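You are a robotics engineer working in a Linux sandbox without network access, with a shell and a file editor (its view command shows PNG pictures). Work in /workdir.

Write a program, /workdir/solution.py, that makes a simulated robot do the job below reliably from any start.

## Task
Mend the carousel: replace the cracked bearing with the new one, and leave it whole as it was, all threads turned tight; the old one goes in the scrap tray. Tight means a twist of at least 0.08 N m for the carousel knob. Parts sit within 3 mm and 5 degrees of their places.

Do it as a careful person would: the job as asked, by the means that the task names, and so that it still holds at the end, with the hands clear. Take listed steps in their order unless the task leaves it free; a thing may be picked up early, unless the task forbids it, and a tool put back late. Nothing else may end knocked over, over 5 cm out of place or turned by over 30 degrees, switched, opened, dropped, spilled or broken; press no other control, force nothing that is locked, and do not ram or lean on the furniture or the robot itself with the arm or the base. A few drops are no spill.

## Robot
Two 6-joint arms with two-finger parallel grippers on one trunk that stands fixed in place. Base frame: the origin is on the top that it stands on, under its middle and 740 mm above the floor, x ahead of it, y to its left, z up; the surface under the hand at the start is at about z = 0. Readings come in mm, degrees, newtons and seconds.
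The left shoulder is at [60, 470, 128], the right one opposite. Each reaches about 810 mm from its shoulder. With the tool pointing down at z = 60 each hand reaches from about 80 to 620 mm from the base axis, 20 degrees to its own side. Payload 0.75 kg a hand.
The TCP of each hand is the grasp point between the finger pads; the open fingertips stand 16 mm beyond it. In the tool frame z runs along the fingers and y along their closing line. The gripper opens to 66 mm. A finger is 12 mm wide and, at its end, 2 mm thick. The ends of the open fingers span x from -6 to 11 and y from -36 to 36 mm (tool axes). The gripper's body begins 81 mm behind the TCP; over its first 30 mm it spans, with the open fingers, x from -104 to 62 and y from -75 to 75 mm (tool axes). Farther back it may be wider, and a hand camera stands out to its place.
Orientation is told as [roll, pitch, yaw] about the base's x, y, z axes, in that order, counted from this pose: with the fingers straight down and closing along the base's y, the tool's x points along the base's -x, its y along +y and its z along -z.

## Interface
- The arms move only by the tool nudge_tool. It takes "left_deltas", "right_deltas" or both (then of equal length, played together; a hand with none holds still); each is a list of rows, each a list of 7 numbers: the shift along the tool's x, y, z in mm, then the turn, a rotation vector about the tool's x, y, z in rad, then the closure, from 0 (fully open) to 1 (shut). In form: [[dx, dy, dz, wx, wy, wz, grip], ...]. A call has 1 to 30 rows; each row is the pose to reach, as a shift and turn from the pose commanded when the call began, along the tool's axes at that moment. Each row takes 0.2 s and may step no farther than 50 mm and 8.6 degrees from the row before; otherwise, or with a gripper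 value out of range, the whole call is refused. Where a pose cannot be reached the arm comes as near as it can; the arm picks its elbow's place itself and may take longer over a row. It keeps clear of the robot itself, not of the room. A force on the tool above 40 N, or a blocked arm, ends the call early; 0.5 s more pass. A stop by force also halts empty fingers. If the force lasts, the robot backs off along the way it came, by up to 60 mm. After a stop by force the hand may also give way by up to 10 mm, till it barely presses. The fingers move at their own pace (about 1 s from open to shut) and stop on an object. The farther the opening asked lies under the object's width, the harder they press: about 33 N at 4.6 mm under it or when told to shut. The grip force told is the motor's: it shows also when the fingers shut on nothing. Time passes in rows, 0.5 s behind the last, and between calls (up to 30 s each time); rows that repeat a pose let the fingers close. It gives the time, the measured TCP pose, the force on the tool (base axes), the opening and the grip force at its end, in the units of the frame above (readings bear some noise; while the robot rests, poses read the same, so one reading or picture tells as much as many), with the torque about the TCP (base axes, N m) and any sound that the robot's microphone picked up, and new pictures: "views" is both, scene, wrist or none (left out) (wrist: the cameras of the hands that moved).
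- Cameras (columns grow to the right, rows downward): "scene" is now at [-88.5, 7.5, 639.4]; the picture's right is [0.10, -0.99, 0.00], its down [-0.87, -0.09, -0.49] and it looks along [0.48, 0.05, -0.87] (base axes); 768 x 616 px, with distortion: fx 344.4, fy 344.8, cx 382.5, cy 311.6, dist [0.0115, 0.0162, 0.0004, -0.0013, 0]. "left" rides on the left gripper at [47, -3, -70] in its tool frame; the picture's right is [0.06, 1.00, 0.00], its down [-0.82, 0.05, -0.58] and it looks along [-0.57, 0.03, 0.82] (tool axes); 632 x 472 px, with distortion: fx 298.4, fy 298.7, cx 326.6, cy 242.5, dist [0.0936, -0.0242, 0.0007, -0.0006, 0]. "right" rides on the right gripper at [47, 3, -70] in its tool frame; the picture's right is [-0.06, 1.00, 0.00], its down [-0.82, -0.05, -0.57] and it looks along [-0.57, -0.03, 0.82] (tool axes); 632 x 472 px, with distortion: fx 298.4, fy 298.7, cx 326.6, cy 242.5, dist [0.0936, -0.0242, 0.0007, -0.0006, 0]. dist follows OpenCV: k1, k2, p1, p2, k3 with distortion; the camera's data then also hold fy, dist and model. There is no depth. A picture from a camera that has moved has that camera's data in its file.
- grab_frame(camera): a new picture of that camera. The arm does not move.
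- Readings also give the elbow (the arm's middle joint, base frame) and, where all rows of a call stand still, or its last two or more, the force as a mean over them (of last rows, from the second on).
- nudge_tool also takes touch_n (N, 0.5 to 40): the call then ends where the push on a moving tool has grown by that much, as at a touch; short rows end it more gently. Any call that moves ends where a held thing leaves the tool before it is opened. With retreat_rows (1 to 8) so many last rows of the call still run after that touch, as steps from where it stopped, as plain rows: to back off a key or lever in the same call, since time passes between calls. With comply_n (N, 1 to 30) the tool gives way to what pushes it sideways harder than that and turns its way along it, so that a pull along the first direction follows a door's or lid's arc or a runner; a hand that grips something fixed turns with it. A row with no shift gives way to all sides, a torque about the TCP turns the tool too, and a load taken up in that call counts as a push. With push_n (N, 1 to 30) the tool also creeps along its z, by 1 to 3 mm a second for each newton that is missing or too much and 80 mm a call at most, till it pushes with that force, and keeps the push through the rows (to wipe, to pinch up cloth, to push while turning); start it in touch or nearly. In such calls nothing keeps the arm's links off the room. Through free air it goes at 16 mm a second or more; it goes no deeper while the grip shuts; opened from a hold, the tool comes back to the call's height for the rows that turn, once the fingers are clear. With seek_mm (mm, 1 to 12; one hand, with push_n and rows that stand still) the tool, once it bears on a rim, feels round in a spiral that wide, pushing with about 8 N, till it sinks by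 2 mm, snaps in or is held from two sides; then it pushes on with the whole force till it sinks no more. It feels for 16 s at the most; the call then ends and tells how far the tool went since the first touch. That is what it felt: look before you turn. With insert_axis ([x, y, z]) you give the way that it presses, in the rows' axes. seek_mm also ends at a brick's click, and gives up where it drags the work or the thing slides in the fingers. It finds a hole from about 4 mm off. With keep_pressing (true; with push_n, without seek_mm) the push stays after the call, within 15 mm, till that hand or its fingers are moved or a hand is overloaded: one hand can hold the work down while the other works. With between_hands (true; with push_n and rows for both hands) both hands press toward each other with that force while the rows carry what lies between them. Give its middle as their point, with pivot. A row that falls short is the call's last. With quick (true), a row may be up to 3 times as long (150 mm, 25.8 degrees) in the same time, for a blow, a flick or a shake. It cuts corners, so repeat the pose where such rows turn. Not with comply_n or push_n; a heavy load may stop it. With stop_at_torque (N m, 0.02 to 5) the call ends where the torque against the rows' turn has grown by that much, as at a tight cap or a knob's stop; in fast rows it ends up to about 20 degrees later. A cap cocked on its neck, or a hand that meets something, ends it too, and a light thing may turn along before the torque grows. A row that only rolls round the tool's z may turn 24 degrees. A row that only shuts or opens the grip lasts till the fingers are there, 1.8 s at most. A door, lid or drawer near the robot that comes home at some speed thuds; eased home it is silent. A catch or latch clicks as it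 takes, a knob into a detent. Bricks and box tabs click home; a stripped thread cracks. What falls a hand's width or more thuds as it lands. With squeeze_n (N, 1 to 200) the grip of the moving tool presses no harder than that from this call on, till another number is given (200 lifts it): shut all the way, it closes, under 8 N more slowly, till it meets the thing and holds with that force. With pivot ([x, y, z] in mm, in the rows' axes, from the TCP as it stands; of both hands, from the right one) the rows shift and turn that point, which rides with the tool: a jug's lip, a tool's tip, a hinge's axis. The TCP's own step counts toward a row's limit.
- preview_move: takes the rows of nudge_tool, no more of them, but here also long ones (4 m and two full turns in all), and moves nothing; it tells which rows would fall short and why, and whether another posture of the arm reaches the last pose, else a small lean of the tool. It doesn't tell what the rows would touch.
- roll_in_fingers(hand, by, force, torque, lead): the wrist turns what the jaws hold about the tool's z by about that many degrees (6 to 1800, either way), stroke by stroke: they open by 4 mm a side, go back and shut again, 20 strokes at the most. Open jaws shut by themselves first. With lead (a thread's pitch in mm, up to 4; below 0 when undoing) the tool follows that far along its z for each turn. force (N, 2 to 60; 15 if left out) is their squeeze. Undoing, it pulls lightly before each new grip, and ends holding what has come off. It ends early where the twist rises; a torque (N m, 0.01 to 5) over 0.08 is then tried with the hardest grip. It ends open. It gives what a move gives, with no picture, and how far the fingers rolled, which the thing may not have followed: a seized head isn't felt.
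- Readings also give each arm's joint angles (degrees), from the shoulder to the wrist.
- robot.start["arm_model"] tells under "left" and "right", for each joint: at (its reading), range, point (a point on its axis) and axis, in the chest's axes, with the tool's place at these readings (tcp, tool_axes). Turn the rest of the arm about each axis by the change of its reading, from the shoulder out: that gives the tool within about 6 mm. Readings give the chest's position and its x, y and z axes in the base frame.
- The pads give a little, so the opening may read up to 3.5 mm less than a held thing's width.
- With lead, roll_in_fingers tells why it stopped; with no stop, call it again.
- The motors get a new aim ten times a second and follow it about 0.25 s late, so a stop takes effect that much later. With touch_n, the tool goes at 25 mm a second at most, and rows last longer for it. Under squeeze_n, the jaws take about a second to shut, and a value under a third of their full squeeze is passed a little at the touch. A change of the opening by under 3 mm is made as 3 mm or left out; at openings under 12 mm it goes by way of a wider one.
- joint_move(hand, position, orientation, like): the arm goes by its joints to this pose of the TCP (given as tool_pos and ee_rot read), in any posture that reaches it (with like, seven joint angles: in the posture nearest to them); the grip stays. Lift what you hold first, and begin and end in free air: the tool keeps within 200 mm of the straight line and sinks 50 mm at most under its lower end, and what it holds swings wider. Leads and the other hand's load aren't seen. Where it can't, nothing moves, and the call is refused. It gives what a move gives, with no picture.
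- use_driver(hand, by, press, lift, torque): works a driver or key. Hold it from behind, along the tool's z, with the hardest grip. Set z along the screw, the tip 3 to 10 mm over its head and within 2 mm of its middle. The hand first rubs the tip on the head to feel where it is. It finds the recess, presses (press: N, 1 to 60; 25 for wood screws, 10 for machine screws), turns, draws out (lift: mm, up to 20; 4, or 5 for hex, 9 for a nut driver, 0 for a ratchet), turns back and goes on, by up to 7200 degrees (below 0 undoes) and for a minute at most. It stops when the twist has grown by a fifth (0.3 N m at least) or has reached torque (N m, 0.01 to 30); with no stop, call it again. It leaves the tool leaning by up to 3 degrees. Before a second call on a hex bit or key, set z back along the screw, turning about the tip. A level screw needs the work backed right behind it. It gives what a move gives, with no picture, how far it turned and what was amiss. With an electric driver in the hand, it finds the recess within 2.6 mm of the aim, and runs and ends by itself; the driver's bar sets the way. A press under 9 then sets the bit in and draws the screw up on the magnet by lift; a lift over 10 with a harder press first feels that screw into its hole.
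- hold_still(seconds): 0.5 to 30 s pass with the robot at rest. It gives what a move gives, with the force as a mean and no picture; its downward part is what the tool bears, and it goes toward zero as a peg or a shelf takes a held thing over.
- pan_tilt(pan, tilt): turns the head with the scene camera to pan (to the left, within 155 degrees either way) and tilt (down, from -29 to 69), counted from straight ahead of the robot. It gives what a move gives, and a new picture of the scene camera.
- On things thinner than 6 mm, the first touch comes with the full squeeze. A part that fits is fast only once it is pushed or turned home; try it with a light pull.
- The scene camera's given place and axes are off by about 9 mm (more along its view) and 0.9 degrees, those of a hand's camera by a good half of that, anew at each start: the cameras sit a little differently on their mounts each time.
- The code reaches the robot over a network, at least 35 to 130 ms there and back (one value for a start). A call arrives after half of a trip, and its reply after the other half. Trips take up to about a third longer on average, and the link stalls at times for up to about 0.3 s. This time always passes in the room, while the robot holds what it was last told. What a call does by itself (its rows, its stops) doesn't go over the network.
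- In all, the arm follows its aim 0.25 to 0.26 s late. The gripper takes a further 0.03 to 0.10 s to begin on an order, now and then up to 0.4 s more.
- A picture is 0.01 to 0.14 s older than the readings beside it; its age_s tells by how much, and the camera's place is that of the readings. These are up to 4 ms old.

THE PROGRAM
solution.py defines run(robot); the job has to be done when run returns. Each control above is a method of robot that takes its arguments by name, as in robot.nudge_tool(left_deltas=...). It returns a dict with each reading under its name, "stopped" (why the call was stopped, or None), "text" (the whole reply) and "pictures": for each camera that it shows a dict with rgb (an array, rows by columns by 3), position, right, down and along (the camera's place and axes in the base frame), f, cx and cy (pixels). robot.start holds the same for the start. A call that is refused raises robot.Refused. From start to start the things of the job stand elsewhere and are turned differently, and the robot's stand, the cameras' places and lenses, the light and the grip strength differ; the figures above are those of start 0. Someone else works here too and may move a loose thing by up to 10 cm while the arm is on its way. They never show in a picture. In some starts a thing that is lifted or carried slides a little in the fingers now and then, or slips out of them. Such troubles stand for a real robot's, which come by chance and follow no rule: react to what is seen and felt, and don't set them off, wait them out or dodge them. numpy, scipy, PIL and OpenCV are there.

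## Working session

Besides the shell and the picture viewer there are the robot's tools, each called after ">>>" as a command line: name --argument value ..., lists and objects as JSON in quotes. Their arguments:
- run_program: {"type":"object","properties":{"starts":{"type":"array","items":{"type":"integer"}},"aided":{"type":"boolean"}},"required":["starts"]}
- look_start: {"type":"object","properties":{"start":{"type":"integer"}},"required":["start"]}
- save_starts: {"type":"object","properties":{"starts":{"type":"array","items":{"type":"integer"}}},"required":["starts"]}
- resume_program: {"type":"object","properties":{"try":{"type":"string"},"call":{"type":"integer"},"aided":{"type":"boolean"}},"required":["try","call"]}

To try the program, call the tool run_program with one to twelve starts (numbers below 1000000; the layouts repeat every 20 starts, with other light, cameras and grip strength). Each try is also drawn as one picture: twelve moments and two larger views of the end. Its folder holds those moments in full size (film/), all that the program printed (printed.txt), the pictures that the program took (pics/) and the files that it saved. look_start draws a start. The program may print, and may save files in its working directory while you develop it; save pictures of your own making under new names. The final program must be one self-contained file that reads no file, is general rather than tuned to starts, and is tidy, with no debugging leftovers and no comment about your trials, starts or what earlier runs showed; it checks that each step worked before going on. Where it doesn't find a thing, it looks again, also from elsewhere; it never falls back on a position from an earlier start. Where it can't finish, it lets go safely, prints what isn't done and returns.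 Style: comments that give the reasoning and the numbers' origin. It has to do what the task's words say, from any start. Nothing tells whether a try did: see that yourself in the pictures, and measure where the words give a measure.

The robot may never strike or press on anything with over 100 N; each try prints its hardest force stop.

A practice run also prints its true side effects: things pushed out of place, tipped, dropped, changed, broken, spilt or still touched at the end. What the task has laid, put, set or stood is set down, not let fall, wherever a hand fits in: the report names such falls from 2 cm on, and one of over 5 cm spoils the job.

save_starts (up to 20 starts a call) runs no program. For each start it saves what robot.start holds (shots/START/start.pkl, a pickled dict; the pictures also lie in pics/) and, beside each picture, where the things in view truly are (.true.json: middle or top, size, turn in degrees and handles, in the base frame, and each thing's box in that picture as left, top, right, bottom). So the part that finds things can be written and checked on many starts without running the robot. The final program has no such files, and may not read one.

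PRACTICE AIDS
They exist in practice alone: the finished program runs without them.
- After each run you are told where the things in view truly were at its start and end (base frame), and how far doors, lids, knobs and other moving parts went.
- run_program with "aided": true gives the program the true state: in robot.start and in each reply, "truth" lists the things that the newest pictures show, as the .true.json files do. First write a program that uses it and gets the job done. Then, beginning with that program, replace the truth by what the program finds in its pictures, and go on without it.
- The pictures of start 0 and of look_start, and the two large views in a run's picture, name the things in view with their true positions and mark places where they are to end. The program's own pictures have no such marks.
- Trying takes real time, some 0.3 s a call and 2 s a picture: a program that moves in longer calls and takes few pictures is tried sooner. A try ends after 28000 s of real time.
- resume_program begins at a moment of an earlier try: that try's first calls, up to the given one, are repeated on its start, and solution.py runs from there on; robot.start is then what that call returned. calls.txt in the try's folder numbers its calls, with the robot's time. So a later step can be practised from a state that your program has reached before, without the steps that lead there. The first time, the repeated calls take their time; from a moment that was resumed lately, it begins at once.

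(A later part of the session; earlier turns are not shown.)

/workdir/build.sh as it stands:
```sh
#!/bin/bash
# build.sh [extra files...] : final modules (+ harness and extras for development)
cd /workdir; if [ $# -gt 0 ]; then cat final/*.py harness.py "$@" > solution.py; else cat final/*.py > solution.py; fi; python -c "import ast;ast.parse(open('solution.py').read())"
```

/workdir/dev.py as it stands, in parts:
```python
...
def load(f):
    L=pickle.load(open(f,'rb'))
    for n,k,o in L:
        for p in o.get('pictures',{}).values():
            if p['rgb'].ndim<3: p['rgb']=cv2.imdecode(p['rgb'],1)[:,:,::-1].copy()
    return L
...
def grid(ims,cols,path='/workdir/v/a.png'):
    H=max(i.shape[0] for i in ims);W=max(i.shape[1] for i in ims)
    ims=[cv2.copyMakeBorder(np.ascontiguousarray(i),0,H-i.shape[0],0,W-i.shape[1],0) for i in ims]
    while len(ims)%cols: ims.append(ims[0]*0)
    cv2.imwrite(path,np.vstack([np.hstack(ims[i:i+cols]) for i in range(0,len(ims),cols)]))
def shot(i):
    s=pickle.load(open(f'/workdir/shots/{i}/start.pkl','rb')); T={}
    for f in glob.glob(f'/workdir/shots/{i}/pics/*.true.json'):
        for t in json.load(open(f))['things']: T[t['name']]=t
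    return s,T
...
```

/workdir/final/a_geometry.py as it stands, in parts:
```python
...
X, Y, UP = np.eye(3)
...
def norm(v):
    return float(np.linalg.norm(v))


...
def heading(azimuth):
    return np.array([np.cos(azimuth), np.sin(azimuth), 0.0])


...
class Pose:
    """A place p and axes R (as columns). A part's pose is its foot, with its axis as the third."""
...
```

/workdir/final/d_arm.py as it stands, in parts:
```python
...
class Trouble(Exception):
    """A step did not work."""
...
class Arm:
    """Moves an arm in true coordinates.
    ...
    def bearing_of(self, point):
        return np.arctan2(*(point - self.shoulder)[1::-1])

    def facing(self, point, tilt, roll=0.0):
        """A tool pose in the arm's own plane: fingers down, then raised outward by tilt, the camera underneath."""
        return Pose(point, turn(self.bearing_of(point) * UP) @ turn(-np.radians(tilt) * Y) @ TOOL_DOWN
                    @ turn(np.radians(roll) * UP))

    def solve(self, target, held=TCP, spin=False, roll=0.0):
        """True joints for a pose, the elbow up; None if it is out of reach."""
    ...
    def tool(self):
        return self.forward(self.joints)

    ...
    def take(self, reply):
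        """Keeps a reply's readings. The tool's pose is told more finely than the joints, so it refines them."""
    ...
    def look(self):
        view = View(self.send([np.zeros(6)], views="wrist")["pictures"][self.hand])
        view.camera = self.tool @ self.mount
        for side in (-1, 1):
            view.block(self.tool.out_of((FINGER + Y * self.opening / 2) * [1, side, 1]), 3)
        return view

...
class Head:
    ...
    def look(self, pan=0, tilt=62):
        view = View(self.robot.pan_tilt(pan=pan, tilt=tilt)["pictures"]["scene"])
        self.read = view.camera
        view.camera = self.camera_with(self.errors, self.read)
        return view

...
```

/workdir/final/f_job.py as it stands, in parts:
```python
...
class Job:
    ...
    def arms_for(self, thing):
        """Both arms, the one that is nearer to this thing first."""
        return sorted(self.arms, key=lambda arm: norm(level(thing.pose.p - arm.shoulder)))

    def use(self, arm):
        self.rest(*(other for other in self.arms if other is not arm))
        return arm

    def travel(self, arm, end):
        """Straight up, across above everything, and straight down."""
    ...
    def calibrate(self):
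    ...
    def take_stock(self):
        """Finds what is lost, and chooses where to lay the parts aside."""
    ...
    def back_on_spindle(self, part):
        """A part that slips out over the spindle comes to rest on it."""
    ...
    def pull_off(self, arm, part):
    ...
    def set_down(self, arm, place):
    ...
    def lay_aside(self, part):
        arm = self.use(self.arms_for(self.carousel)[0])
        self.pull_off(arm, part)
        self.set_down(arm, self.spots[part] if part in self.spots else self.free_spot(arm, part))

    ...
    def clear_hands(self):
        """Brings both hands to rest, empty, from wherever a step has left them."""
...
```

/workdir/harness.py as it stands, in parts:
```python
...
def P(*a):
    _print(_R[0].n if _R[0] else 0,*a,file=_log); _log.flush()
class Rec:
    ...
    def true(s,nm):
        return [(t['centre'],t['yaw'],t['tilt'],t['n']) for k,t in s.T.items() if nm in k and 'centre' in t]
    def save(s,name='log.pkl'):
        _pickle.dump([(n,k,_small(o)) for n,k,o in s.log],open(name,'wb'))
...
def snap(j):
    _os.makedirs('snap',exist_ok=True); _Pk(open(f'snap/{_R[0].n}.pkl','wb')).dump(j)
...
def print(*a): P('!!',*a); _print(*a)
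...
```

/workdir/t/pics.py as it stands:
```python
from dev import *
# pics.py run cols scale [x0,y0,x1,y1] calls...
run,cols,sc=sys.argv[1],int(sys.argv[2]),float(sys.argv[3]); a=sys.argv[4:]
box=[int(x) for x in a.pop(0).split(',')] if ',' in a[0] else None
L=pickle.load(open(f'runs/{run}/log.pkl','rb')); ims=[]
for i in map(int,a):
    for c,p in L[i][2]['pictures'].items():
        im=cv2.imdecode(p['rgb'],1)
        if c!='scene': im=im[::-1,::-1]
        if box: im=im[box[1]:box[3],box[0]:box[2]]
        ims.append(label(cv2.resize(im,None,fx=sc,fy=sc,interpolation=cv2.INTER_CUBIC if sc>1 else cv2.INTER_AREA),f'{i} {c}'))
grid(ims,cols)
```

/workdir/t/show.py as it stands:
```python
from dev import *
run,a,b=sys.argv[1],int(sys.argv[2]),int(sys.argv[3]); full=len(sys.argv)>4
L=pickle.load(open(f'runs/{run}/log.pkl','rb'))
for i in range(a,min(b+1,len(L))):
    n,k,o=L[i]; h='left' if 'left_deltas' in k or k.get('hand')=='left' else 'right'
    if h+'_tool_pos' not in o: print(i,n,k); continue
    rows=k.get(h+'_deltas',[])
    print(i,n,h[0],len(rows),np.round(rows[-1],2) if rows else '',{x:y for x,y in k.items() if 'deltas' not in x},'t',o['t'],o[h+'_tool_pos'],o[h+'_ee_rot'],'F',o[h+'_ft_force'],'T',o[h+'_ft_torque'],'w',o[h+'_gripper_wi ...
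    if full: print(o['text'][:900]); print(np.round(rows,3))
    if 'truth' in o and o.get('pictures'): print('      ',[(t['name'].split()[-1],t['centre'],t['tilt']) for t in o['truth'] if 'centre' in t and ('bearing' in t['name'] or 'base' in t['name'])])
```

```bash
cd /workdir && ./py t/show.py 026_start45 136 137 | cut -c1-420; ./py t/show.py 026_start45 240 241 | cut -c1-420; ./py t/pics.py 026_start45 2 1 147 886 590 684
```

```text
136 nudge_tool l 3 [  0.48  -1.14 -20.76   0.    -0.01   0.01   1.  ] {} t 250.9 [244.8, 90.1, 213.1] [-3.2, 1.6, 84.7] F [1.4, 1.0, -2.9] T [-0.04, -0.02, 0.03] w 25.6 q [65.0, 10.2, 0.0, 79.8, -1.9, 86.9, 149.7] 
137 nudge_tool l 30 [-385.78  -44.88   -9.97   -0.05   -0.07    1.1     1.  ] {} t 254.2 [301.4, 158.5, 211.6] [-3.0, 0.1, 72.8] F [-1.3, 1.2, -0.6] T [-0.04, -0.05, 0.02] w 0.0 q [53.1, 5.0, 0.0, 87.0, -1.6, 85.4, 125.9] stopped in row 11 (left hand): the held thing left the tool; the commanded pose is now the measured one
240 nudge_tool l 1 [0. 0. 0. 0. 0. 0. 1.] {'squeeze_n': 22} t 415.1 [241.2, 90.1, 85.7] [0.5, -28.6, -64.5] F [0.0, 0.4, 3.1] T [0.04, 0.13, 0.03] w 25.6 q [64.8, 2.8, 0.0, 120.3, -1.3, 28.4, 1.4] 
241 nudge_tool l 18 [ -67.08    2.07 -117.49   -0.01   -0.02   -0.      1.  ] {} t 419.1 [243.2, 91.2, 204.9] [0.7, -28.3, -64.2] F [0.0, 0.8, -1.8] T [-0.06, -0.05, 0.02] w 0.0 q [64.6, -5.5, 0.0, 105.4, -1.2, 51.9, 1.0] stopped in row 16 (left hand): the held thing left the tool; the commanded pose is now the measured one
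```

View /workdir/v/a.png

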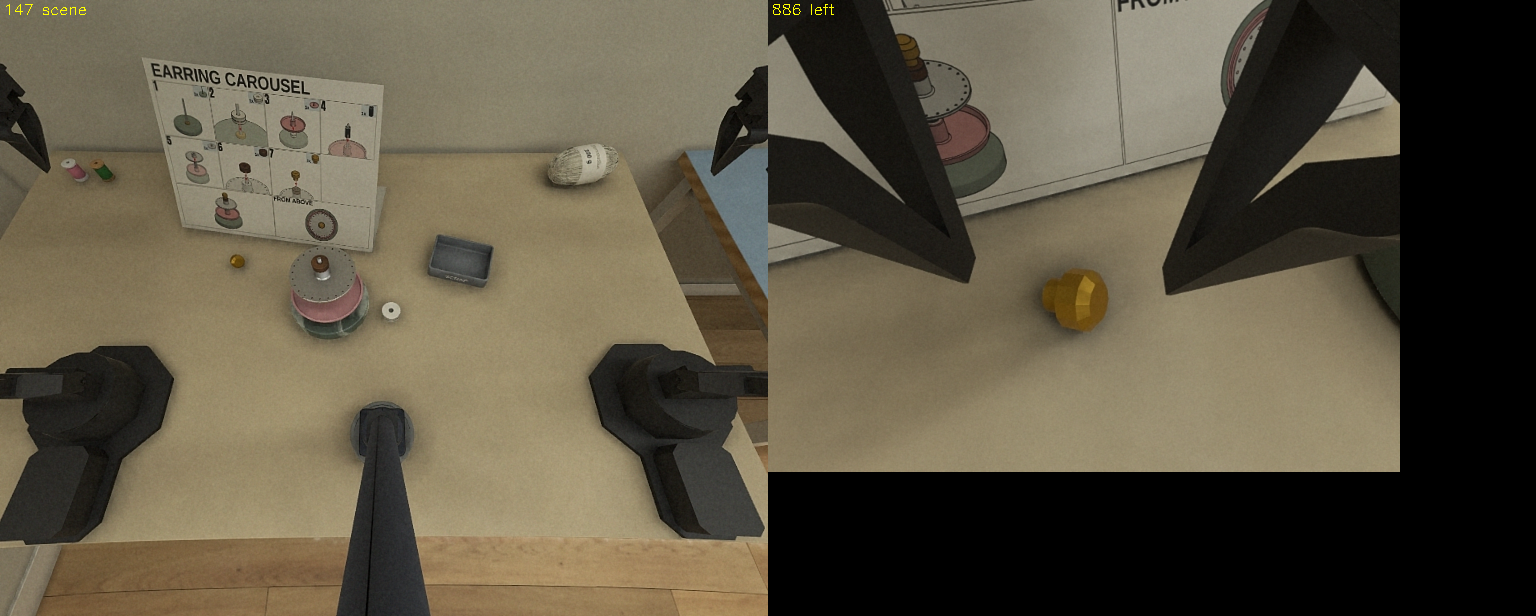

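```bash
cd /workdir && awk '$1+0>=500 && $1+0<=563' runs/026_start45/dev.txt | grep -v "   go " | cut -c1-180 | tail -22; ./py - <<'E'
import pickle
L=pickle.load(open('runs/026_start45/log.pkl','rb'))
for i in list(range(578,612))+list(range(743,766)):
    n,k,o=L[i]
    if 'left_tool_pos' in o: print(i,o['left_tool_pos'],o['left_ee_rot'],o['left_ft_force'],o['left_ft_torque'],o['left_gripper_width'],o['left_grasp_force'],[(t['name'].split()[0],t['centre'],t['tilt']) for t in o.get('truth',[]) if o.get('pictures') and t['name'].split()[0] in('earring','spacer')])
E
ls runs/026_start45/film
```

```text
506   lower 47.9 rel [ 0.05 -2.32 47.92] at [240.36  98.96  48.66] aim [240.32 101.28  42.74] F [-1.6  4.2 12. ]
510   sight l carousel q=0.85 [240.73  99.88   0.95] d [ 0.38 -1.35  0.21] lean [0.01 0.02] [([250.0, 100.0, 79.0], -90.0, 0, 510)]
510   height ring dish 48.0 q=0.84
510 == put_on spacer sleeve t=841
513   sight l carousel q=0.92 [241.68 100.25   0.51] d [ 0.95  0.37 -0.44] lean [ 0.05 -0.01] [([250.0, 100.0, 79.0], -90.0, 0, 513)]
515   sight l carousel q=0.90 [240.47  99.91   0.39] d [-1.21 -0.33 -0.12] lean [0.16 0.07] [([250.0, 100.0, 79.0], -90.0, 0, 515)]
515 == pick_up spacer sleeve t=848
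518   sight l spacer sleeve q=0.95 [-20.5  263.76   0.31] d [ 0.88 -0.41 -0.03] lean [-0.05  0.04] [([-14.0, 267.0, 17.0], -136.0, 0, 518)]
521   sight l spacer sleeve q=0.78 [-21.65 264.3    0.44] d [-1.14  0.55  0.13] lean [-0.08  0.33] [([-14.0, 267.0, 17.0], -136.0, 0, 521)]
523   sight l spacer sleeve q=0.76 [-22.17 264.33   0.75] d [-0.52  0.03  0.31] lean [0.08 0.64] [([-14.0, 267.0, 17.0], -136.0, 0, 523)]
525   settle 2 [-0.13 -0.02  0.1 ] [-0.06  0.33 -0.  ] q [112. -27. 161.  -1.  17.   1.]
527   lift [0.27 0.89 0.76] F [ 0.9 -0.1 -3.2]
528   hold spacer sleeve w 16.0 q [0.74 0.71] in [-2.01  0.   -0.53] d [ 0.11 -0.04  0.13] 1.5 at [-23.69 266.03  21.64] [([-16.0, 269.0, 38.0], -136.0, 0, 528)]
532   hold spacer sleeve w 16.0 q [0.83 0.87] in [-1.9  -0.04 -0.4 ] d [-0.1  -0.    0.05] -1.4 at [241.96 100.25 169.87] [([251.0, 101.0, 187.0], -86.0, 1, 532)]
533   settle 1 [ 0.18 -0.53  0.03] [-0.    0.03 -0.  ] q [ 64.  -6. 107.  -1.  51.   1.]
554   lower 78.8 rel [ 0.47 -0.86 78.8 ] at [241.16  99.15  79.19] aim [240.67 100.    74.39] F [-4.7  4.1 12.4]
558   sight l carousel q=0.77 [240.71 100.03   0.39] d [0.24 0.12 0.  ] lean [0.11 0.05] [([250.0, 100.0, 79.0], -90.0, 0, 558)]
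558   height spacer sleeve 77.7 q=0.78
558 == put_on earring disc t=905
561   sight l carousel q=0.88 [241.71 100.33   0.63] d [1.01 0.3  0.24] lean [0.09 0.01] [([250.0, 100.0, 79.0], -90.0, 0, 561)]
578 [249.7, 332.7, 217.7] [0.2, -28.5, -36.1] [0.6, -0.2, -3.3] [-0.08, -0.07, 0.0] 25.2 19.4 []
579 [244.0, 91.1, 218.0] [0.3, -27.8, -62.9] [-1.6, 2.9, -3.0] [-0.05, -0.07, -0.03] 25.2 18.9 []
580 [243.1, 89.7, 204.5] [0.3, -28.9, -63.6] [-0.3, -1.0, -0.6] [0.01, 0.03, 0.0] 25.2 18.5 []
581 [243.1, 89.7, 204.3] [0.3, -28.8, -63.6] [-0.5, -0.5, 0.2] [0.04, -0.01, -0.01] 25.2 18.5 [('spacer', [250.0, 100.0, 95.0], 0), ('earring', [250.0, 98.0, 184.0], 0)]
582 [243.2, 89.9, 195.7] [0.3, -29.0, -63.6] [-0.2, -0.5, 2.0] [0.03, 0.06, 0.04] 25.2 19.1 []
583 [242.6, 89.1, 195.4] [-0.1, -28.6, -63.5] [-0.4, -0.5, 0.9] [0.05, 0.03, 0.03] 25.2 19.0 []
584 [243.5, 89.3, 195.3] [0.1, -28.7, -63.3] [0.1, -1.4, 1.6] [0.04, 0.04, 0.01] 25.2 19.1 []
585 [243.3, 90.0, 194.4] [0.2, -28.6, -63.6] [0.6, -1.0, 0.1] [0.05, 0.01, -0.01] 25.2 19.2 []
586 [243.4, 89.4, 191.5] [0.2, -28.8, -63.6] [-0.1, -1.4, 0.6] [0.06, 0.0, 0.01] 25.2 19.0 []
587 [243.5, 90.0, 188.5] [0.2, -28.7, -63.6] [-0.7, 0.1, 0.3] [0.04, 0.04, 0.01] 25.2 19.8 []
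588 [243.6, 89.9, 186.3] [0.2, -28.7, -63.6] [-0.4, -0.7, 0.1] [0.06, 0.03, -0.01] 25.2 19.4 []
589 [243.5, 90.1, 184.1] [0.2, -28.7, -63.6] [-0.1, -1.1, 1.2] [0.09, 0.05, 0.02] 25.2 19.5 []
590 [243.5, 90.0, 181.3] [0.2, -28.7, -63.6] [-1.4, 1.4, 5.1] [0.13, 0.06, 0.01] 25.2 18.5 []
591 [243.8, 89.7, 180.7] [0.2, -28.9, -63.6] [-1.1, 1.4, 3.9] [0.18, 0.09, 0.01] 25.2 19.3 []
592 [244.3, 89.9, 176.2] [0.2, -28.7, -63.5] [-0.4, -0.7, 0.7] [0.1, -0.02, 0.05] 25.2 18.9 []
593 [244.2, 90.2, 174.5] [0.2, -28.7, -63.5] [0.9, -1.6, 0.1] [0.05, 0.02, -0.02] 25.2 18.1 []
594 [244.2, 90.5, 171.7] [0.2, -28.6, -63.5] [-0.3, 0.1, 1.9] [0.09, 0.03, -0.04] 25.2 19.0 []
595 [244.1, 90.2, 169.2] [0.2, -29.0, -63.5] [-3.0, 4.7, 9.9] [0.15, 0.09, 0.0] 24.8 18.5 []
596 [243.8, 90.3, 169.0] [0.7, -28.9, -64.2] [-3.8, 1.7, 9.2] [0.01, 0.16, -0.05] 24.8 18.0 []
597 [244.1, 89.9, 169.0] [-0.1, -29.0, -63.1] [1.6, 3.5, 9.1] [0.07, -0.08, -0.09] 24.8 17.5 []
598 [243.3, 90.3, 168.7] [1.3, -28.9, -64.7] [-7.8, 3.1, 9.5] [-0.16, 0.2, 0.01] 24.8 17.8 []
599 [243.8, 89.8, 168.4] [-0.5, -28.9, -62.6] [4.7, 4.8, 7.6] [0.09, -0.23, -0.06] 24.8 18.4 []
600 [243.6, 90.1, 167.9] [0.2, -28.9, -63.1] [-0.6, -0.1, 6.7] [-0.02, -0.04, 0.08] 24.8 17.7 []
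601 [244.1, 90.3, 167.7] [0.0, -28.9, -63.1] [-5.4, 9.6, 4.5] [0.07, 0.05, 0.01] 24.8 17.9 []
602 [244.0, 90.3, 167.7] [0.0, -28.8, -63.1] [-2.6, 4.3, -3.8] [-0.12, 0.01, 0.01] 24.8 18.1 []
603 [244.0, 90.3, 167.7] [0.0, -28.8, -63.2] [-2.1, 4.4, -3.0] [-0.12, -0.03, 0.01] 24.8 18.4 []
604 [244.1, 90.3, 167.7] [0.0, -28.7, -63.2] [-2.8, 4.0, -2.7] [-0.14, 0.01, 0.03] 24.8 17.9 []
605 [243.9, 90.2, 167.8] [0.2, -28.7, -63.3] [-1.4, 2.0, 1.5] [0.02, 0.04, -0.03] 24.8 18.3 []
606 [243.9, 90.4, 202.4] [0.3, -28.2, -63.3] [-0.4, -0.3, -3.4] [-0.03, -0.03, 0.05] 24.8 18.4 []
607 [244.0, 90.9, 218.4] [0.3, -27.7, -63.3] [0.6, 0.3, -4.4] [-0.06, -0.02, -0.03] 24.8 18.0 []
608 [114.8, 222.4, 224.5] [0.5, -29.3, -77.2] [1.5, -1.4, -0.4] [-0.02, -0.01, -0.02] 24.8 18.3 []
609 [110.2, 220.0, 56.1] [0.0, -28.7, -78.3] [0.8, -0.1, -0.1] [0.09, -0.02, 0.0] 24.8 18.4 []
610 [110.1, 220.1, 56.0] [0.0, -28.7, -78.3] [-0.4, -0.7, 1.2] [0.06, 0.0, 0.0] 24.8 17.8 [('spacer', [250.0, 100.0, 95.0], 0), ('earring', [118.0, 231.0, 37.0], 6)]
611 [109.1, 220.9, 39.5] [0.0, -34.4, -79.2] [0.4, -0.6, 1.9] [0.07, 0.04, -0.02] 24.8 17.9 []
743 [245.0, 88.9, 205.9] [0.5, -28.3, -63.4] [1.0, -0.3, 0.7] [0.03, 0.07, 0.06] 24.8 19.0 [('spacer', [250.0, 100.0, 95.0], 0), ('earring', [251.0, 97.0, 186.0], 0)]
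744 [244.8, 90.0, 193.3] [0.7, -28.1, -63.6] [0.3, 0.3, 0.3] [0.09, 0.01, -0.01] 24.8 19.7 []
745 [243.7, 90.0, 188.9] [0.3, -28.0, -63.5] [0.4, -1.0, 0.0] [0.05, -0.01, 0.01] 24.8 19.4 []
746 [243.9, 89.7, 187.2] [0.3, -28.1, -63.5] [0.1, -0.7, 1.3] [0.1, 0.04, 0.04] 24.8 20.1 []
747 [244.0, 89.9, 185.0] [0.3, -28.1, -63.5] [0.2, -0.3, 0.9] [0.05, 0.02, 0.06] 24.8 19.5 []
748 [244.3, 89.8, 182.2] [0.3, -28.0, -63.5] [0.3, -0.6, 0.3] [0.03, 0.03, -0.01] 24.8 19.2 []
749 [244.1, 89.8, 180.9] [0.3, -28.1, -63.5] [-2.1, 3.2, 7.5] [0.24, 0.09, 0.04] 24.8 19.2 []
750 [244.1, 89.9, 180.9] [0.3, -28.3, -63.5] [-3.4, 3.6, 9.5] [0.26, 0.1, -0.02] 24.8 19.3 []
751 [243.8, 90.0, 180.9] [0.7, -28.3, -63.9] [-5.0, 1.3, 11.8] [0.14, 0.26, 0.07] 24.8 20.1 []
752 [244.1, 89.6, 181.0] [0.1, -28.4, -63.2] [2.2, 2.8, 8.8] [0.2, -0.11, -0.06] 24.8 19.8 []
753 [243.8, 90.2, 180.8] [1.2, -28.4, -64.4] [-7.4, 1.0, 9.1] [0.1, 0.37, 0.01] 24.8 19.3 []
754 [244.2, 89.5, 181.0] [-0.4, -28.5, -62.6] [5.9, 3.8, 10.2] [0.3, -0.13, -0.01] 24.8 19.9 []
755 [243.8, 89.8, 180.9] [0.1, -28.5, -63.0] [0.1, -1.7, 8.2] [0.0, 0.12, 0.0] 24.8 19.9 []
756 [244.1, 89.9, 180.9] [0.3, -28.4, -63.1] [-4.8, 7.3, 2.7] [0.05, 0.1, 0.0] 24.8 19.5 []
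757 [244.1, 89.9, 180.9] [0.3, -28.3, -63.2] [-2.7, 3.3, -1.0] [0.06, 0.02, 0.06] 24.8 19.6 []
758 [244.2, 89.9, 180.9] [0.3, -28.3, -63.2] [-2.8, 4.0, -0.2] [-0.01, 0.03, 0.04] 24.8 19.4 []
759 [244.2, 89.9, 180.9] [0.3, -28.3, -63.2] [-3.3, 4.5, -0.2] [-0.01, 0.02, 0.03] 24.8 19.4 []
760 [244.2, 89.8, 180.9] [0.2, -28.3, -63.1] [-1.1, 1.8, -0.3] [-0.01, 0.0, 0.01] 24.8 19.1 []
761 [245.2, 89.7, 199.0] [0.5, -27.3, -63.3] [-0.2, -0.4, -4.4] [-0.04, -0.04, 0.0] 24.8 19.8 []
762 [245.7, 89.1, 215.3] [0.5, -26.8, -63.2] [-0.5, 0.0, -3.5] [-0.06, 0.02, 0.02] 24.8 19.1 []
763 [112.7, 221.0, 222.5] [0.7, -28.5, -78.1] [0.5, -2.0, -0.5] [-0.04, -0.01, -0.01] 24.8 19.6 []
764 [109.1, 219.6, 55.7] [0.0, -28.3, -78.1] [-0.6, -0.1, -0.2] [0.06, 0.02, 0.02] 24.8 19.0 []
765 [109.1, 219.8, 55.6] [0.0, -28.2, -78.1] [0.9, -0.7, 1.0] [0.07, 0.04, 0.0] 24.8 19.3 [('spacer', [250.0, 100.0, 95.0], 0), ('earring', [117.0, 230.0, 29.0], 1)]
00_0s.png
01_69s.png
02_107s.png
03_215s.png
04_310s.png
05_459s.png
06_538s.png
07_712s.png
08_878s.png
09_1100s.png
10_1229s.png
11_1383s.png
```

```bash
cd /workdir
awk '$1+0>=585 && $1+0<=880' runs/026_start42/dev.txt | grep -E "roll 150|height|lower|comes_off|!!|==|hold|sway" | cut -c1-150 | head -60; echo; awk '$1+0>=176 && $1+0<=190' runs/026_start46/dev.txt | grep -v "   go "| cut -c1-150; grep spot runs/026_start46/dev.txt; awk '$1+0>=690 && $1+0<=715' runs/026_start46/dev.txt | grep -v "   go "| cut -c1-150; grep tray runs/026_start39/dev.txt | cut -c1-160
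```

```text
595   lower 135.1 rel [  1.37  -0.84 135.05] at [250.95 149.98 135.4 ] aim [249.62 150.79 130.34] F [-1.4  2.2 10.7]
599   height walnut collar 135.6 q=0.75
599 == put_on carousel knob t=919
605 == pick_up carousel knob t=926
618   hold carousel knob w 25.9 q [0.76 0.79] in [-1.38  0.   -1.76] d [-0.04  0.09 -0.11] -0.5 at [280.6  558.84  18.98] [([278.0, 559.0, 32.0], -50.
621 == start_thread t=956
623   hold carousel knob w 25.9 q [0.85 0.83] in [-1.41  0.09 -1.87] d [ 0.07  0.05 -0.09] 0.1 at [248.34 152.08 170.36] [([249.0, 151.0, 183.0], 18.0
628   lower 158.0 rel [  0.68  -0.26 157.96] at [251.49 149.67 158.36] aim [250.78 149.93 153.7 ] F [ 0.5 -0.8  9.2]
633   sway True 5
635   lower 154.3 rel [ -0.81  -0.64 154.32] at [249.98 149.29 154.73] aim [250.76 149.94 149.7 ] F [-2.6 -0.1 11. ]
636   roll 150 False w 25.0 [251.32 149.62 171.52] twist 0.05 F [-1.1  1.6  5.1] [([250.0, 150.0, 167.0], 82.0, 0, 636)]
639   comes_off False 0.0
642 == tighten t=987
656   height carousel knob 154.7 q=0.82
662   roll 150 False w 25.9 [249.36 150.48 173.99] twist 0.06 F [ 0.1 -0.2 -0.9] [([250.0, 150.0, 166.0], 143.0, 0, 662)]
665   height carousel knob 154.6 q=0.83
669   roll 150 False w 25.9 [250.07 150.29 175.47] twist 0.09 F [ 0.4 -1.   0.2] [([250.0, 150.0, 166.0], -157.0, 0, 669)]
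672   height carousel knob 154.4 q=0.82
676   roll 150 False w 25.9 [250.35 150.11 173.14] twist 0.06 F [ 0.4 -1.  -0.6] [([250.0, 150.0, 165.0], -96.0, 0, 676)]
679   height carousel knob 153.2 q=0.80
683   roll 150 False w 25.9 [250.06 150.16 173.19] twist 0.08 F [0.9 0.7 0.8] [([250.0, 150.0, 164.0], -35.0, 0, 683)]
686   height carousel knob 153.0 q=0.88
691   roll 150 False w 25.8 [249.56 150.59 170.77] twist 0.07 F [ 0.4  0.6 -0.9] [([250.0, 150.0, 163.0], 25.0, 0, 691)]
694   height carousel knob 152.7 q=0.88
700   roll 150 False w 25.9 [250.54 149.9  170.15] twist 0.05 F [-0.1 -0.8 -2.4] [([250.0, 150.0, 162.0], 86.0, 0, 700)]
703   height carousel knob 152.3 q=0.87
709   roll 150 True w 25.8 [248.75 149.99 170.45] twist -0.16 F [ 0.2  1.  -1.7] [([251.0, 150.0, 162.0], 8.0, 0, 709)]
709 == pull_off carousel knob t=1136
721   roll 150 False w 49.6 [249.86 150.42 171.6 ] twist 0.03 F [-0.4  0.   0.7] [([251.0, 150.0, 162.0], 8.0, 0, 721)]
722   height carousel knob 148.7 q=0.87
730   comes_off False 0.0
732   roll 150 False w 49.6 [250.63 148.57 171.07] twist 0.02 F [-0.6 -0.5  0.1] [([251.0, 150.0, 163.0], -53.0, 0, 732)]
733   height carousel knob 149.4 q=0.83
741   comes_off False 0.0
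743   roll 150 False w 49.8 [250.85 150.67 172.11] twist 0.04 F [-0.7  0.5 -1.4] [([251.0, 150.0, 164.0], -114.0, 0, 743)]
744   height carousel knob 150.1 q=0.87
751   comes_off False 0.0
753   roll 150 False w 49.8 [250.86 150.74 172.74] twist 0.07 F [ 1.2 -2.3  0.8] [([251.0, 150.0, 165.0], -175.0, 0, 753)]
754   height carousel knob 150.9 q=0.85
761   comes_off False 0.1
763   roll 150 False w 49.6 [250.36 151.07 172.8 ] twist 0.05 F [ 0.8 -2.1 -0.2] [([251.0, 150.0, 165.0], 124.0, 0, 763)]
764   height carousel knob 151.8 q=0.83
773   comes_off False 0.0
775   roll 150 False w 49.8 [249.86 150.37 173.71] twist 0.05 F [ 0.6 -1.  -0.2] [([251.0, 150.0, 166.0], 62.0, 0, 775)]
776   height carousel knob 152.7 q=0.86
785   comes_off False 0.0
787   roll 150 False w 49.6 [250.18 151.17 176.71] twist 0.03 F [ 0.8 -0.6 -0.1] [([251.0, 150.0, 167.0], 2.0, 0, 787)]
788   height carousel knob 153.6 q=0.89
797   comes_off False -0.3
799   roll 150 False w 49.8 [249.78 151.07 176.81] twist -0.03 F [-0.3  0.1 -0.2] [([250.0, 150.0, 168.0], -60.0, 0, 799)]
800   height carousel knob 154.6 q=0.91
808   comes_off True 4.5
810   hold carousel knob w 25.8 q [0.87 0.88] in [-0.37  0.    0.36] d [ 0.19  0.14 -0.08] -0.4 at [248.46 149.87 174.38] [([249.0, 149.0, 187.0], -12
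810 == set_down t=1300
815   hold carousel knob w 25.8 q [0.91 0.93] in [-0.18  0.14  0.27] d [ 0.06 -0.07 -0.14] -0.3 at [ 82.47 196.89  27.96] [([82.0, 196.0, 41.0], 64.0,
822   lower 0.4 rel [1.65 0.32 0.38] at [ 81.65 200.32   0.38] aim [ 80. 200.  -4.] F [ 1.6  5.2 18.4]
826 !! Trouble: the knob was cocked on its thread.
826 == clear_hands t=1328
836 == put_on carousel knob t=1343
841 == pick_up carousel knob t=1351

176   sight l carousel q=0.80 [256.4   -1.76  -0.08] d [ 0.7  -0.94 -0.39] lean [-0.14  0.37] [([250.0, 0.0, 79.0], -90.0, 0, 176)]
178   sight l carousel q=0.73 [256.1   -1.33   0.27] d [-0.3   0.43  0.35] lean [0.02 0.1 ] [([250.0, 0.0, 79.0], -90.0, 0, 178)]
180   settle 2 [-0.24  0.62  0.08] [ 0.03  0.13 -0.  ] q [68. 15. 88. -3. 54.  3.]
182   lift [-0.21 -0.26 -4.5 ] F [ 0.1 -0.2 -2.1]
183   hold walnut collar w 26.9 q [0.71 0.71] in [-0.02  0.   -2.04] d [-0.4  -0.08  0.28] 1.1 at [256.09  -1.89 168.99] [([250.0, -1.0, 175.0], -89.0
183 == set_down t=340
183 !! Trouble: the walnut collar is out of the left arm's reach.
183 == clear_hands t=340
185 == put_back t=342
186   spot walnut collar [220. 170.   0.]
186 == set_down t=342
190   hold walnut collar w 26.9 q [0.75 0.76] in [-0.43 -0.08 -1.76] d [0.02 0.04 0.  ] 0.2 at [218.18 170.87  25.65] [([212.0, 172.0, 32.0], -84.0, 1
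35   spot ring dish [  80. -200.    0.]
35   spot earring disc [ 470. -480.    0.]
35   spot walnut collar [ 480. -350.    0.]
35   spot carousel knob [ 470. -270.    0.]
35   spot spacer sleeve [ 420. -610.    0.]
186   spot walnut collar [220. 170.   0.]
205   spot ring dish [  80. -200.    0.]
205   spot earring disc [ 220. -630.    0.]
205   spot spacer sleeve [130. -90.   0.]
690   hold carousel knob w 25.8 q [0.83 0.83] in [-1.19 -0.08 -2.26] d [-0.01 -0.02 -0.03] -0.0 at [255.62  -1.31 168.74] [([250.0, -1.0, 181.0], 141.
691   settle 1 [ 0.07 -0.03  0.36] [-0.06  0.08 -0.  ] q [  67.   32.   52.    0.   97. -152.]
694   lower 158.1 rel [  0.1    0.52 158.11] at [257.1    0.31 158.35] aim [257.    -0.21 153.54] F [1.9 5.4 3.6]
697   sway False 3
698   roll 150 False w 25.9 [256.36   3.77 179.65] twist 0.02 F [ 1.   2.  -1.7] [([251.0, 3.0, 173.0], -158.0, 1, 698)]
701   comes_off True 6.0
702   lift [-1.12  0.77  4.55] F [-3.4 -6.4 -2.1]
703   roll -150 False w 25.9 [258.06   1.29 196.54] twist -0.03 F [-0.9 -2.3 -1.9] [([251.0, 1.0, 190.0], 140.0, 1, 703)]
704   hold carousel knob w 25.9 q [0.76 0.77] in [-1.19 -0.1  -2.28] d [ 0.13 -0.06 -0.02] -0.2 at [257.19   0.92 177.83] [([251.0, 1.0, 190.0], 141.0
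706   settle 2 [-0.36  0.23 -1.88] [0.04 0.15 0.  ] q [  67.   32.   52.   -0.   98. -152.]
709   lower 158.5 rel [ -0.03  -1.01 158.46] at [256.97  -1.21 158.7 ] aim [257.    -0.21 153.54] F [1.8 5.9 3.5]
712   sway False 3
713   roll 150 False w 25.9 [256.08   1.77 177.92] twist 0.03 F [-0.2 -2.  -2.1] [([250.0, 1.0, 171.0], -160.0, 2, 713)]
32 == locate scrap tray t=86
33   find scrap tray (0.79, array([ 363.47, -138.78,    0.37]), array([-0.01,  0.  ,  1.  ])) [([376.0, -130.0, 15.0], 167.0, 0, 30)]
290   sight r scrap tray q=0.73 [ 369.11 -120.24    0.31] d [ 5.64 18.54  0.31] lean [0.02 0.07] [([376.0, -130.0, 15.0], 167.0, 0, 290)]
699   sight r scrap tray q=0.46 [ 372.1  -123.97    0.3 ] d [ 3.   -3.73 -0.  ] lean [-0.01 -0.  ] [([379.0, -146.0, 15.0], 168.0, 0, 699)]
699 !! Trouble: the scrap tray is not where it was.
704 == locate scrap tray t=1151
705   find scrap tray (0.7, array([ 371.93, -137.72,   -1.53]), array([-0.01,  0.  ,  1.  ])) [([379.0, -146.0, 15.0], 168.0, 0, 701)]
711   sight r scrap tray q=0.50 [ 368.87 -152.45   -0.29] d [ -3.06 -14.73  -0.29] lean [ 0.   -0.01] [([379.0, -146.0, 15.0], 168.0, 0, 711)]
713 !! The carousel is mended, and the cracked bearing is in the scrap tray.
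```

```bash
cd /workdir && ./py - <<'E'
from dev import *
d='runs/026_start39/fits/'
ims=[cv2.imread(d+'0033_find.jpg')[300:800,650:1250]]+[cv2.imread(d+f)[444:944,330:930] for f in ['0290_tray.jpg','0699_tray.jpg','0711_tray.jpg']]
grid(ims,2)
for i in range(20):
    s,T=shot(i); t=T['leaflet']; print(t['centre'],t['size'],t['yaw'],end=' | ')
E
grep -E "^(29[0-9]|30[0-9]) " runs/026_start39/dev.txt | cut -c1-160 | head -20; grep " cal " runs/026_start39/dev.txt | tail -1 | cut -c1-170
```

```text
[590.0, 154.0, 133.0] [420.0, 193.0, 265.0] -95.0 | [536.0, 149.0, 133.0] [420.0, 193.0, 265.0] -94.0 | [526.0, 248.0, 133.0] [420.0, 193.0, 265.0] -92.0 | [558.0, 202.0, 133.0] [420.0, 193.0, 265.0] -83.0 | [448.0, 47.0, 133.0] [420.0, 193.0, 265.0] -92.0 | [502.0, 211.0, 133.0] [420.0, 193.0, 265.0] -99.0 | [564.0, 55.0, 133.0] [420.0, 193.0, 265.0] -89.0 | [606.0, 104.0, 133.0] [420.0, 193.0, 265.0] -89.0 | [518.0, 57.0, 133.0] [420.0, 193.0, 265.0] -80.0 | [495.0, 191.0, 133.0] [420.0, 193.0, 265.0] -88.0 | [471.0, 104.0, 133.0] [420.0, 193.0, 265.0] -96.0 | [457.0, 154.0, 133.0] [420.0, 193.0, 265.0] -94.0 | [556.0, 134.0, 133.0] [420.0, 193.0, 265.0] -89.0 | [592.0, 187.0, 133.0] [420.0, 193.0, 265.0] -84.0 | [538.0, -13.0, 133.0] [420.0, 193.0, 265.0] -90.0 | [501.0, 28.0, 133.0] [420.0, 193.0, 265.0] -90.0 | [417.0, 164.0, 133.0] [420.0, 193.0, 265.0] -93.0 | [460.0, -19.0, 133.0] [420.0, 193.0, 265.0] -87.0 | [582.0, -41.0, 133.0] [420.0, 193.0, 265.0] -86.0 | [574.0, 85.0, 133.0] [420.0, 193.0, 265.0] -86.0 | 290   sight r scrap tray q=0.73 [ 369.11 -120.24    0.31] d [ 5.64 18.54  0.31] lean [0.02 0.07] [([376.0, -130.0, 15.0], 167.0, 0, 290)]
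293   hold cracked bearing w 34.2 q [0.84 0.87] in [ 1.63 -0.31  0.45] d [-0.34  0.16  0.56] -0.1 at [ 369.64 -118.96   53.92] [([364.0, -123.0, 62.0], -111.0, 
294   settle 1 [-0.26  0.1   0.33] [ 0.22 -0.22 -0.  ] q [ 50.  17. 109.  -5.  32.  -1.]
295       go [ 371.64 -116.9    35.68] lag [0.81 0.3  0.23] F [0.9 1.  1.1]
296       go [ 371.64 -116.9    33.68] lag [ 0.69 -0.47  0.03] F [1.1 0.3 1.6]
297       go [ 371.64 -116.9    31.68] lag [ 0.24 -0.81  0.32] F [ 0.7 -0.4  1. ]
298       go [ 371.64 -116.9    29.68] lag [1.   0.57 1.97] F [ 0.2 -0.1  4.4]
299       go [ 371.64 -116.9    27.68] lag [1.4  1.18 3.93] F [-0.1 -0.3  6.9]
299   lower -0.1 rel [ 1.56  1.38 -0.12] at [ 370.67 -118.86    9.88] aim [ 369.11 -120.24    6.  ] F [-0.1 -0.3  6.9]
304   sight r cracked bearing q=0.84 [ 373.65 -116.97    3.12] d [ 4.54  3.28 -0.88] lean [-0.47 -0.09] [([366.0, -122.0, 12.0], -113.0, 0, 304)]
304 == put_on new bearing t=507
307   sight r carousel q=0.85 [308.01 107.32   0.9 ] d [2.16 2.3  1.75] lean [-0.19 -0.37] [([300.0, 100.0, 79.0], -91.0, 0, 307)]
30   cal left q=0.92 [307.24 106.92   0.  ] cost 33.6 [-1.76 -0.5   0.46  0.71  0.34 -0.95] [([300.0, 100.0, 79.0], -90.0, 0, 30)]
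```

View /workdir/v/a.png

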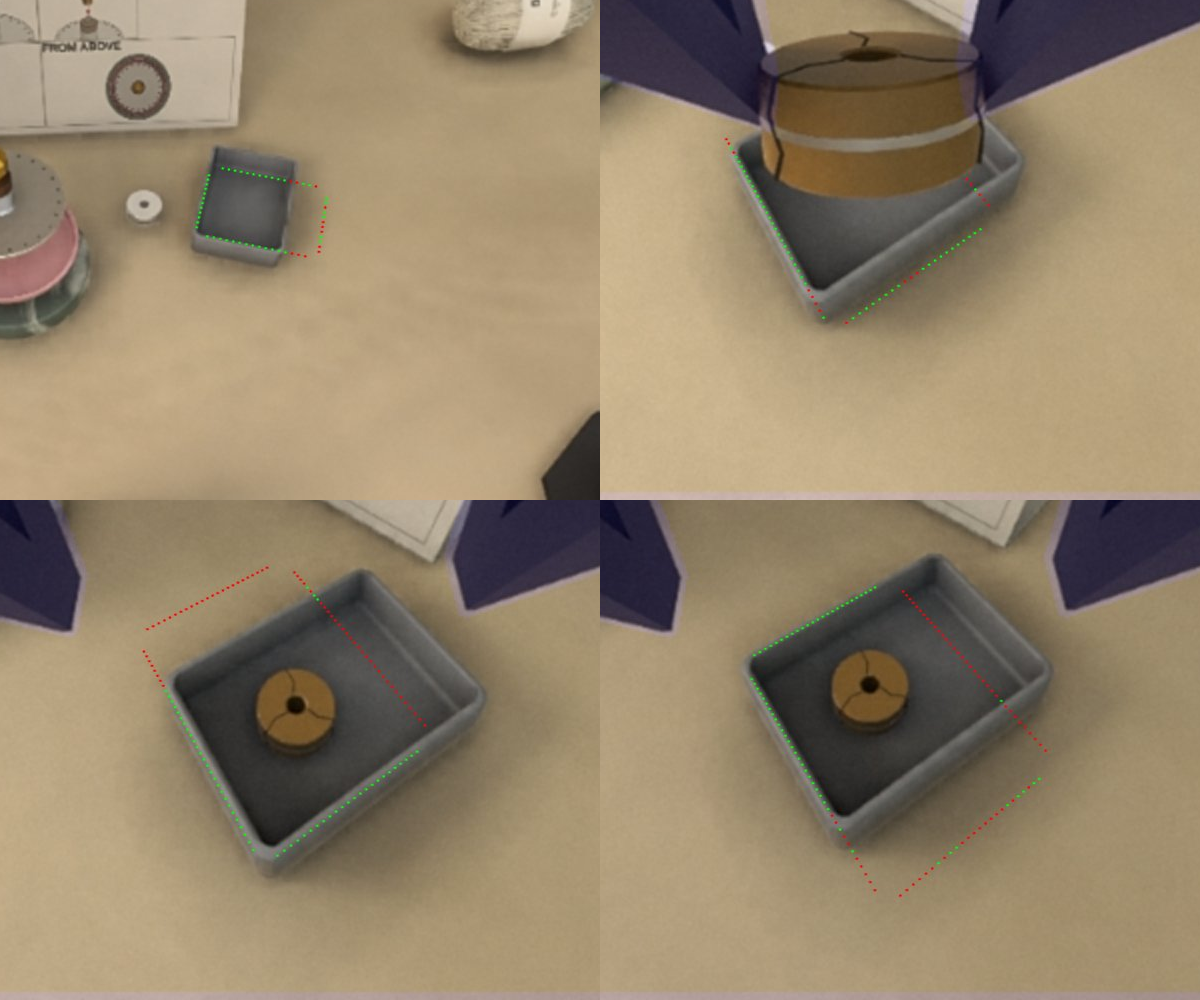

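```bash
cd /workdir && cat t/track.py | head -20; ./py t/track.py 026_start39 tray 2>&1 | head; grep -E "^(31[0-9]|32[0-9]|33[0-5]) " runs/026_start39/dev.txt | grep -v "   go " | cut -c1-170 | head -20; ./py t/pics.py 026_start39 3 0.7 313 316 318 320 322 323 324
```

```text
from dev import *
# track.py name runs...: changes of a thing's true pose
nm=sys.argv[1]
for run in sys.argv[2:]:
    L=pickle.load(open(f'runs/{run}/log.pkl','rb')); last=None; print(run)
    for i,(n,k,o) in enumerate(L):
        for t in o.get('truth',[]) or []:
            if nm in t['name'] and 'centre' in t:
                v=(*t['centre'],t['yaw'],t['tilt'])
                if last is None or max(abs(np.array(v)-last))>1.5: print(' ',i,np.array(v).astype(int).tolist(),end=''); last=v
    print()
Traceback (most recent call last):
  File "/workdir/t/track.py", line 5, in <module>
    L=pickle.load(open(f'runs/{run}/log.pkl','rb')); last=None; print(run)
                  ~~~~^^^^^^^^^^^^^^^^^^^^^^^^^^^^
FileNotFoundError: [Errno 2] No such file or directory: 'runs/tray/log.pkl'
310   sight r carousel q=0.67 [307.03 105.5   -0.41] d [-0.97 -1.82 -1.31] lean [-0.32 -0.29] [([300.0, 100.0, 79.0], -91.0, 0, 310)]
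310 == pick_up new bearing t=517
314   sight r new bearing q=0.89 [383.69 -20.33  -0.54] d [ 0.26  2.08 -0.54] lean [-0.08  0.02] [([375.0, -28.0, 8.0], 131.0, 0, 314)]
317   sight r new bearing q=0.77 [380.19 -21.59  -1.65] d [-3.5  -1.26 -1.11] lean [-0.61 -0.14] [([375.0, -28.0, 8.0], 131.0, 0, 317)]
319   sight r new bearing q=0.71 [381.91 -21.35  -2.12] d [ 1.71  0.25 -0.47] lean [ 0.17 -0.03] [([375.0, -28.0, 8.0], 131.0, 0, 319)]
326   settle 7 [1.74 0.89 1.42] [ 0.06 -0.12 -0.  ] q [ 68.  34.  95. -68.  41.  99.]
328   lift [-0.82 -4.11 -9.6 ] F [-0.2 -0.3 -3.1]
329   hold new bearing w 34.8 q [0.78 0.77] in [-2.79 -0.    0.63] d [ 0.17 -0.24 -0.57] 0.4 at [380.61 -24.86   8.88] [([374.0, -31.0, 19.0], 130.0, 1, 329)]
333   hold new bearing w 34.8 q [0.87 0.86] in [-2.62 -0.24  0.06] d [ 0.31  0.06 -0.63] -0.2 at [305.05 103.9  172.57] [([298.0, 98.0, 182.0], -176.0, 0, 333)]
334   settle 1 [ 0.74  0.11 -0.56] [-0.19 -0.17 -0.  ] q [68. 25. 75. -5. 37. -0.]Traceback (most recent call last):
  File "/workdir/t/pics.py", line 12, in <module>
    grid(ims,cols)
    ~~~~^^^^^^^^^^
  File "/workdir/dev.py", line 26, in grid
    H=max(i.shape[0] for i in ims);W=max(i.shape[1] for i in ims)
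ValueError: max() iterable argument is empty
```

```bash
cd /workdir && ./py t/track.py "scrap tray" 026_start39 026_start41 026_start42 026_start44 026_start46; ./py t/pics.py 026_start39 2 1 314 317 319 329
```

```text
026_start39
  0 [376, -130, 15, 167, 0]  299 [378, -128, 15, 167, 0]  320 [382, -136, 15, 166, 0]  321 [380, -137, 15, 167, 0]  322 [379, -140, 15, 168, 0]  323 [378, -144, 15, 168, 0]  325 [379, -146, 15, 168, 0]
026_start41
  0 [306, -177, 15, -72, 0]  314 [307, -175, 15, -72, 0]
026_start42
  0 [196, -132, 15, 135, 0]  331 [197, -129, 15, 135, 0]  333 [198, -127, 15, 135, 0]
026_start44
  0 [247, -132, 15, -15, 0]  321 [248, -130, 15, -15, 0]
026_start46
  0 [260, -161, 15, 9, 0]  345 [261, -159, 15, 9, 0]
```

View /workdir/v/a.png

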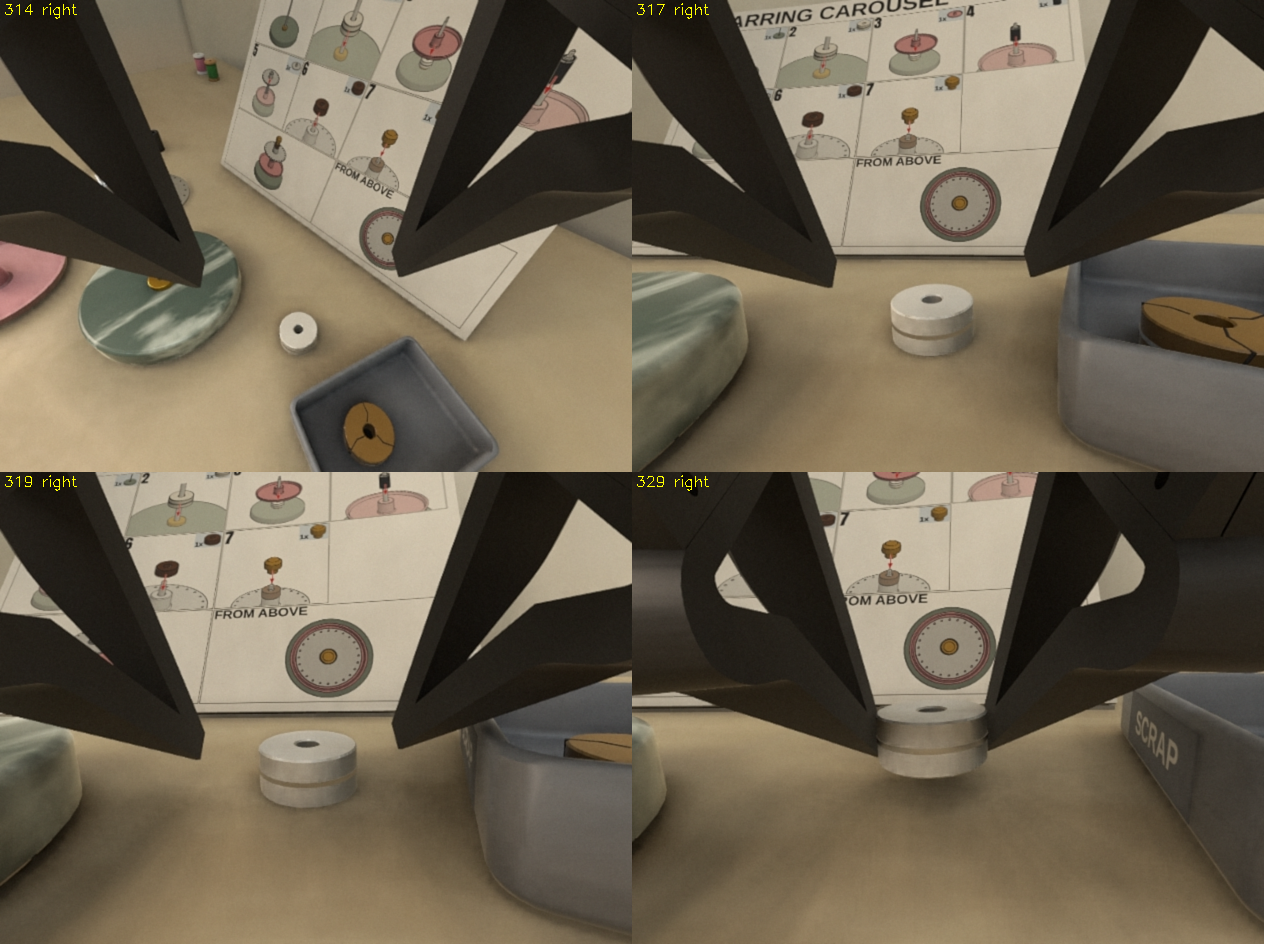

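```bash
cd /workdir
cat >> harness.py <<'E'
_inj={'rows':None}
_send=Arm.send
def send(a,rows,**k):
    """injects a slip after _inj['rows'] rows of carrying"""
    if _inj['rows'] is None or a.load is None or a.closure<0.99 or k: return _send(a,rows,**k)
    n=_inj['rows']; _inj['rows']-=len(rows)
    if n>=len(rows): return _send(a,rows,**k)
    _inj['rows']=None; rows=list(rows)+[rows[-1]]*3; op=float(max(0,1-(a.opening+14)/66)); part,held=a.load
    a.take(a.robot.nudge_tool(**{a.hand+'_deltas':[[*map(float,r),1.0 if i<n else op] for i,r in enumerate(rows[:min(n+4,30)])]}))
    P('!! injected slip',part.name,'near',(a.tool@held).p)
    a.take(a.robot.nudge_tool(**{a.hand+'_deltas':[[0,0,0,0,0,0,1.0]]}))
    a.take(a.robot.joint_move(hand=a.hand,position=_R[0].last[a.hand+'_tool_pos'],orientation=_R[0].last[a.hand+'_ee_rot']))
    a.aim,a.sent,a.way=a.joints,a.read.copy(),np.zeros(6)
    raise Trouble('the held thing left the tool (injected)')
Arm.send=send
E
cat > exp/e17.py <<'E'

def run(robot):
    r=Rec(robot); rng=np.random.default_rng(int(abs(r.start['left_tool_pos'][0]*10+r.start['right_tool_pos'][1]*1000)))
    try:
        j=Job(r); j.clear_hands(); j.calibrate(); j.take_stock(); a=j.arms_for(j.carousel)[0]
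        off=j.carousel.pose.p[:2]-r.true('base')[0][0][:2]
        for part in j.above[::-1]:
            j.pull_off(j.use(a),part); _inj['rows']=int(max(rng.integers(-8,30),0)); n=_inj['rows']
            try: j.set_down(a,j.spots[part]); _inj['rows']=None; continue
            except Trouble: pass
            snap(j); j.clear_hands(); j.head.look(); j.head.look(35,55); t=r.T[part.name]; c=np.array(t['centre']); b=np.array(r.true('base')[0][0])
            P('!! DROP',part.name,'row',n,'at',c,'tilt',t['tilt'],'from axis',round(norm((c-b)[:2])),'seen',t['n'])
            p=np.r_[c[:2]+off,0]; out=heading(a.bearing_of(p))
            for back,z,tilt in ((70,215,10),(25,max(c[2]+65,190 if norm((c-b)[:2])<170 else 0),10)):
                q=a.solve(a.facing(p+z*UP-back*out,tilt))
                if q is not None and p[0]<r.true('leaflet')[0][0][0]-110: j.travel(a,q); a.look(); P('   view',part.name)
            if c[2]<30: part.pose=Pose(p)
            elif norm((c-b)[:2])<5: j.lay_aside(part) if j.back_on_spindle(part) else P('not seen on spindle')
    except Exception: P(_tb.format_exc()[-400:])
    finally: r.save()
E
./build.sh exp/e17.py
```

```text
(no output)
```

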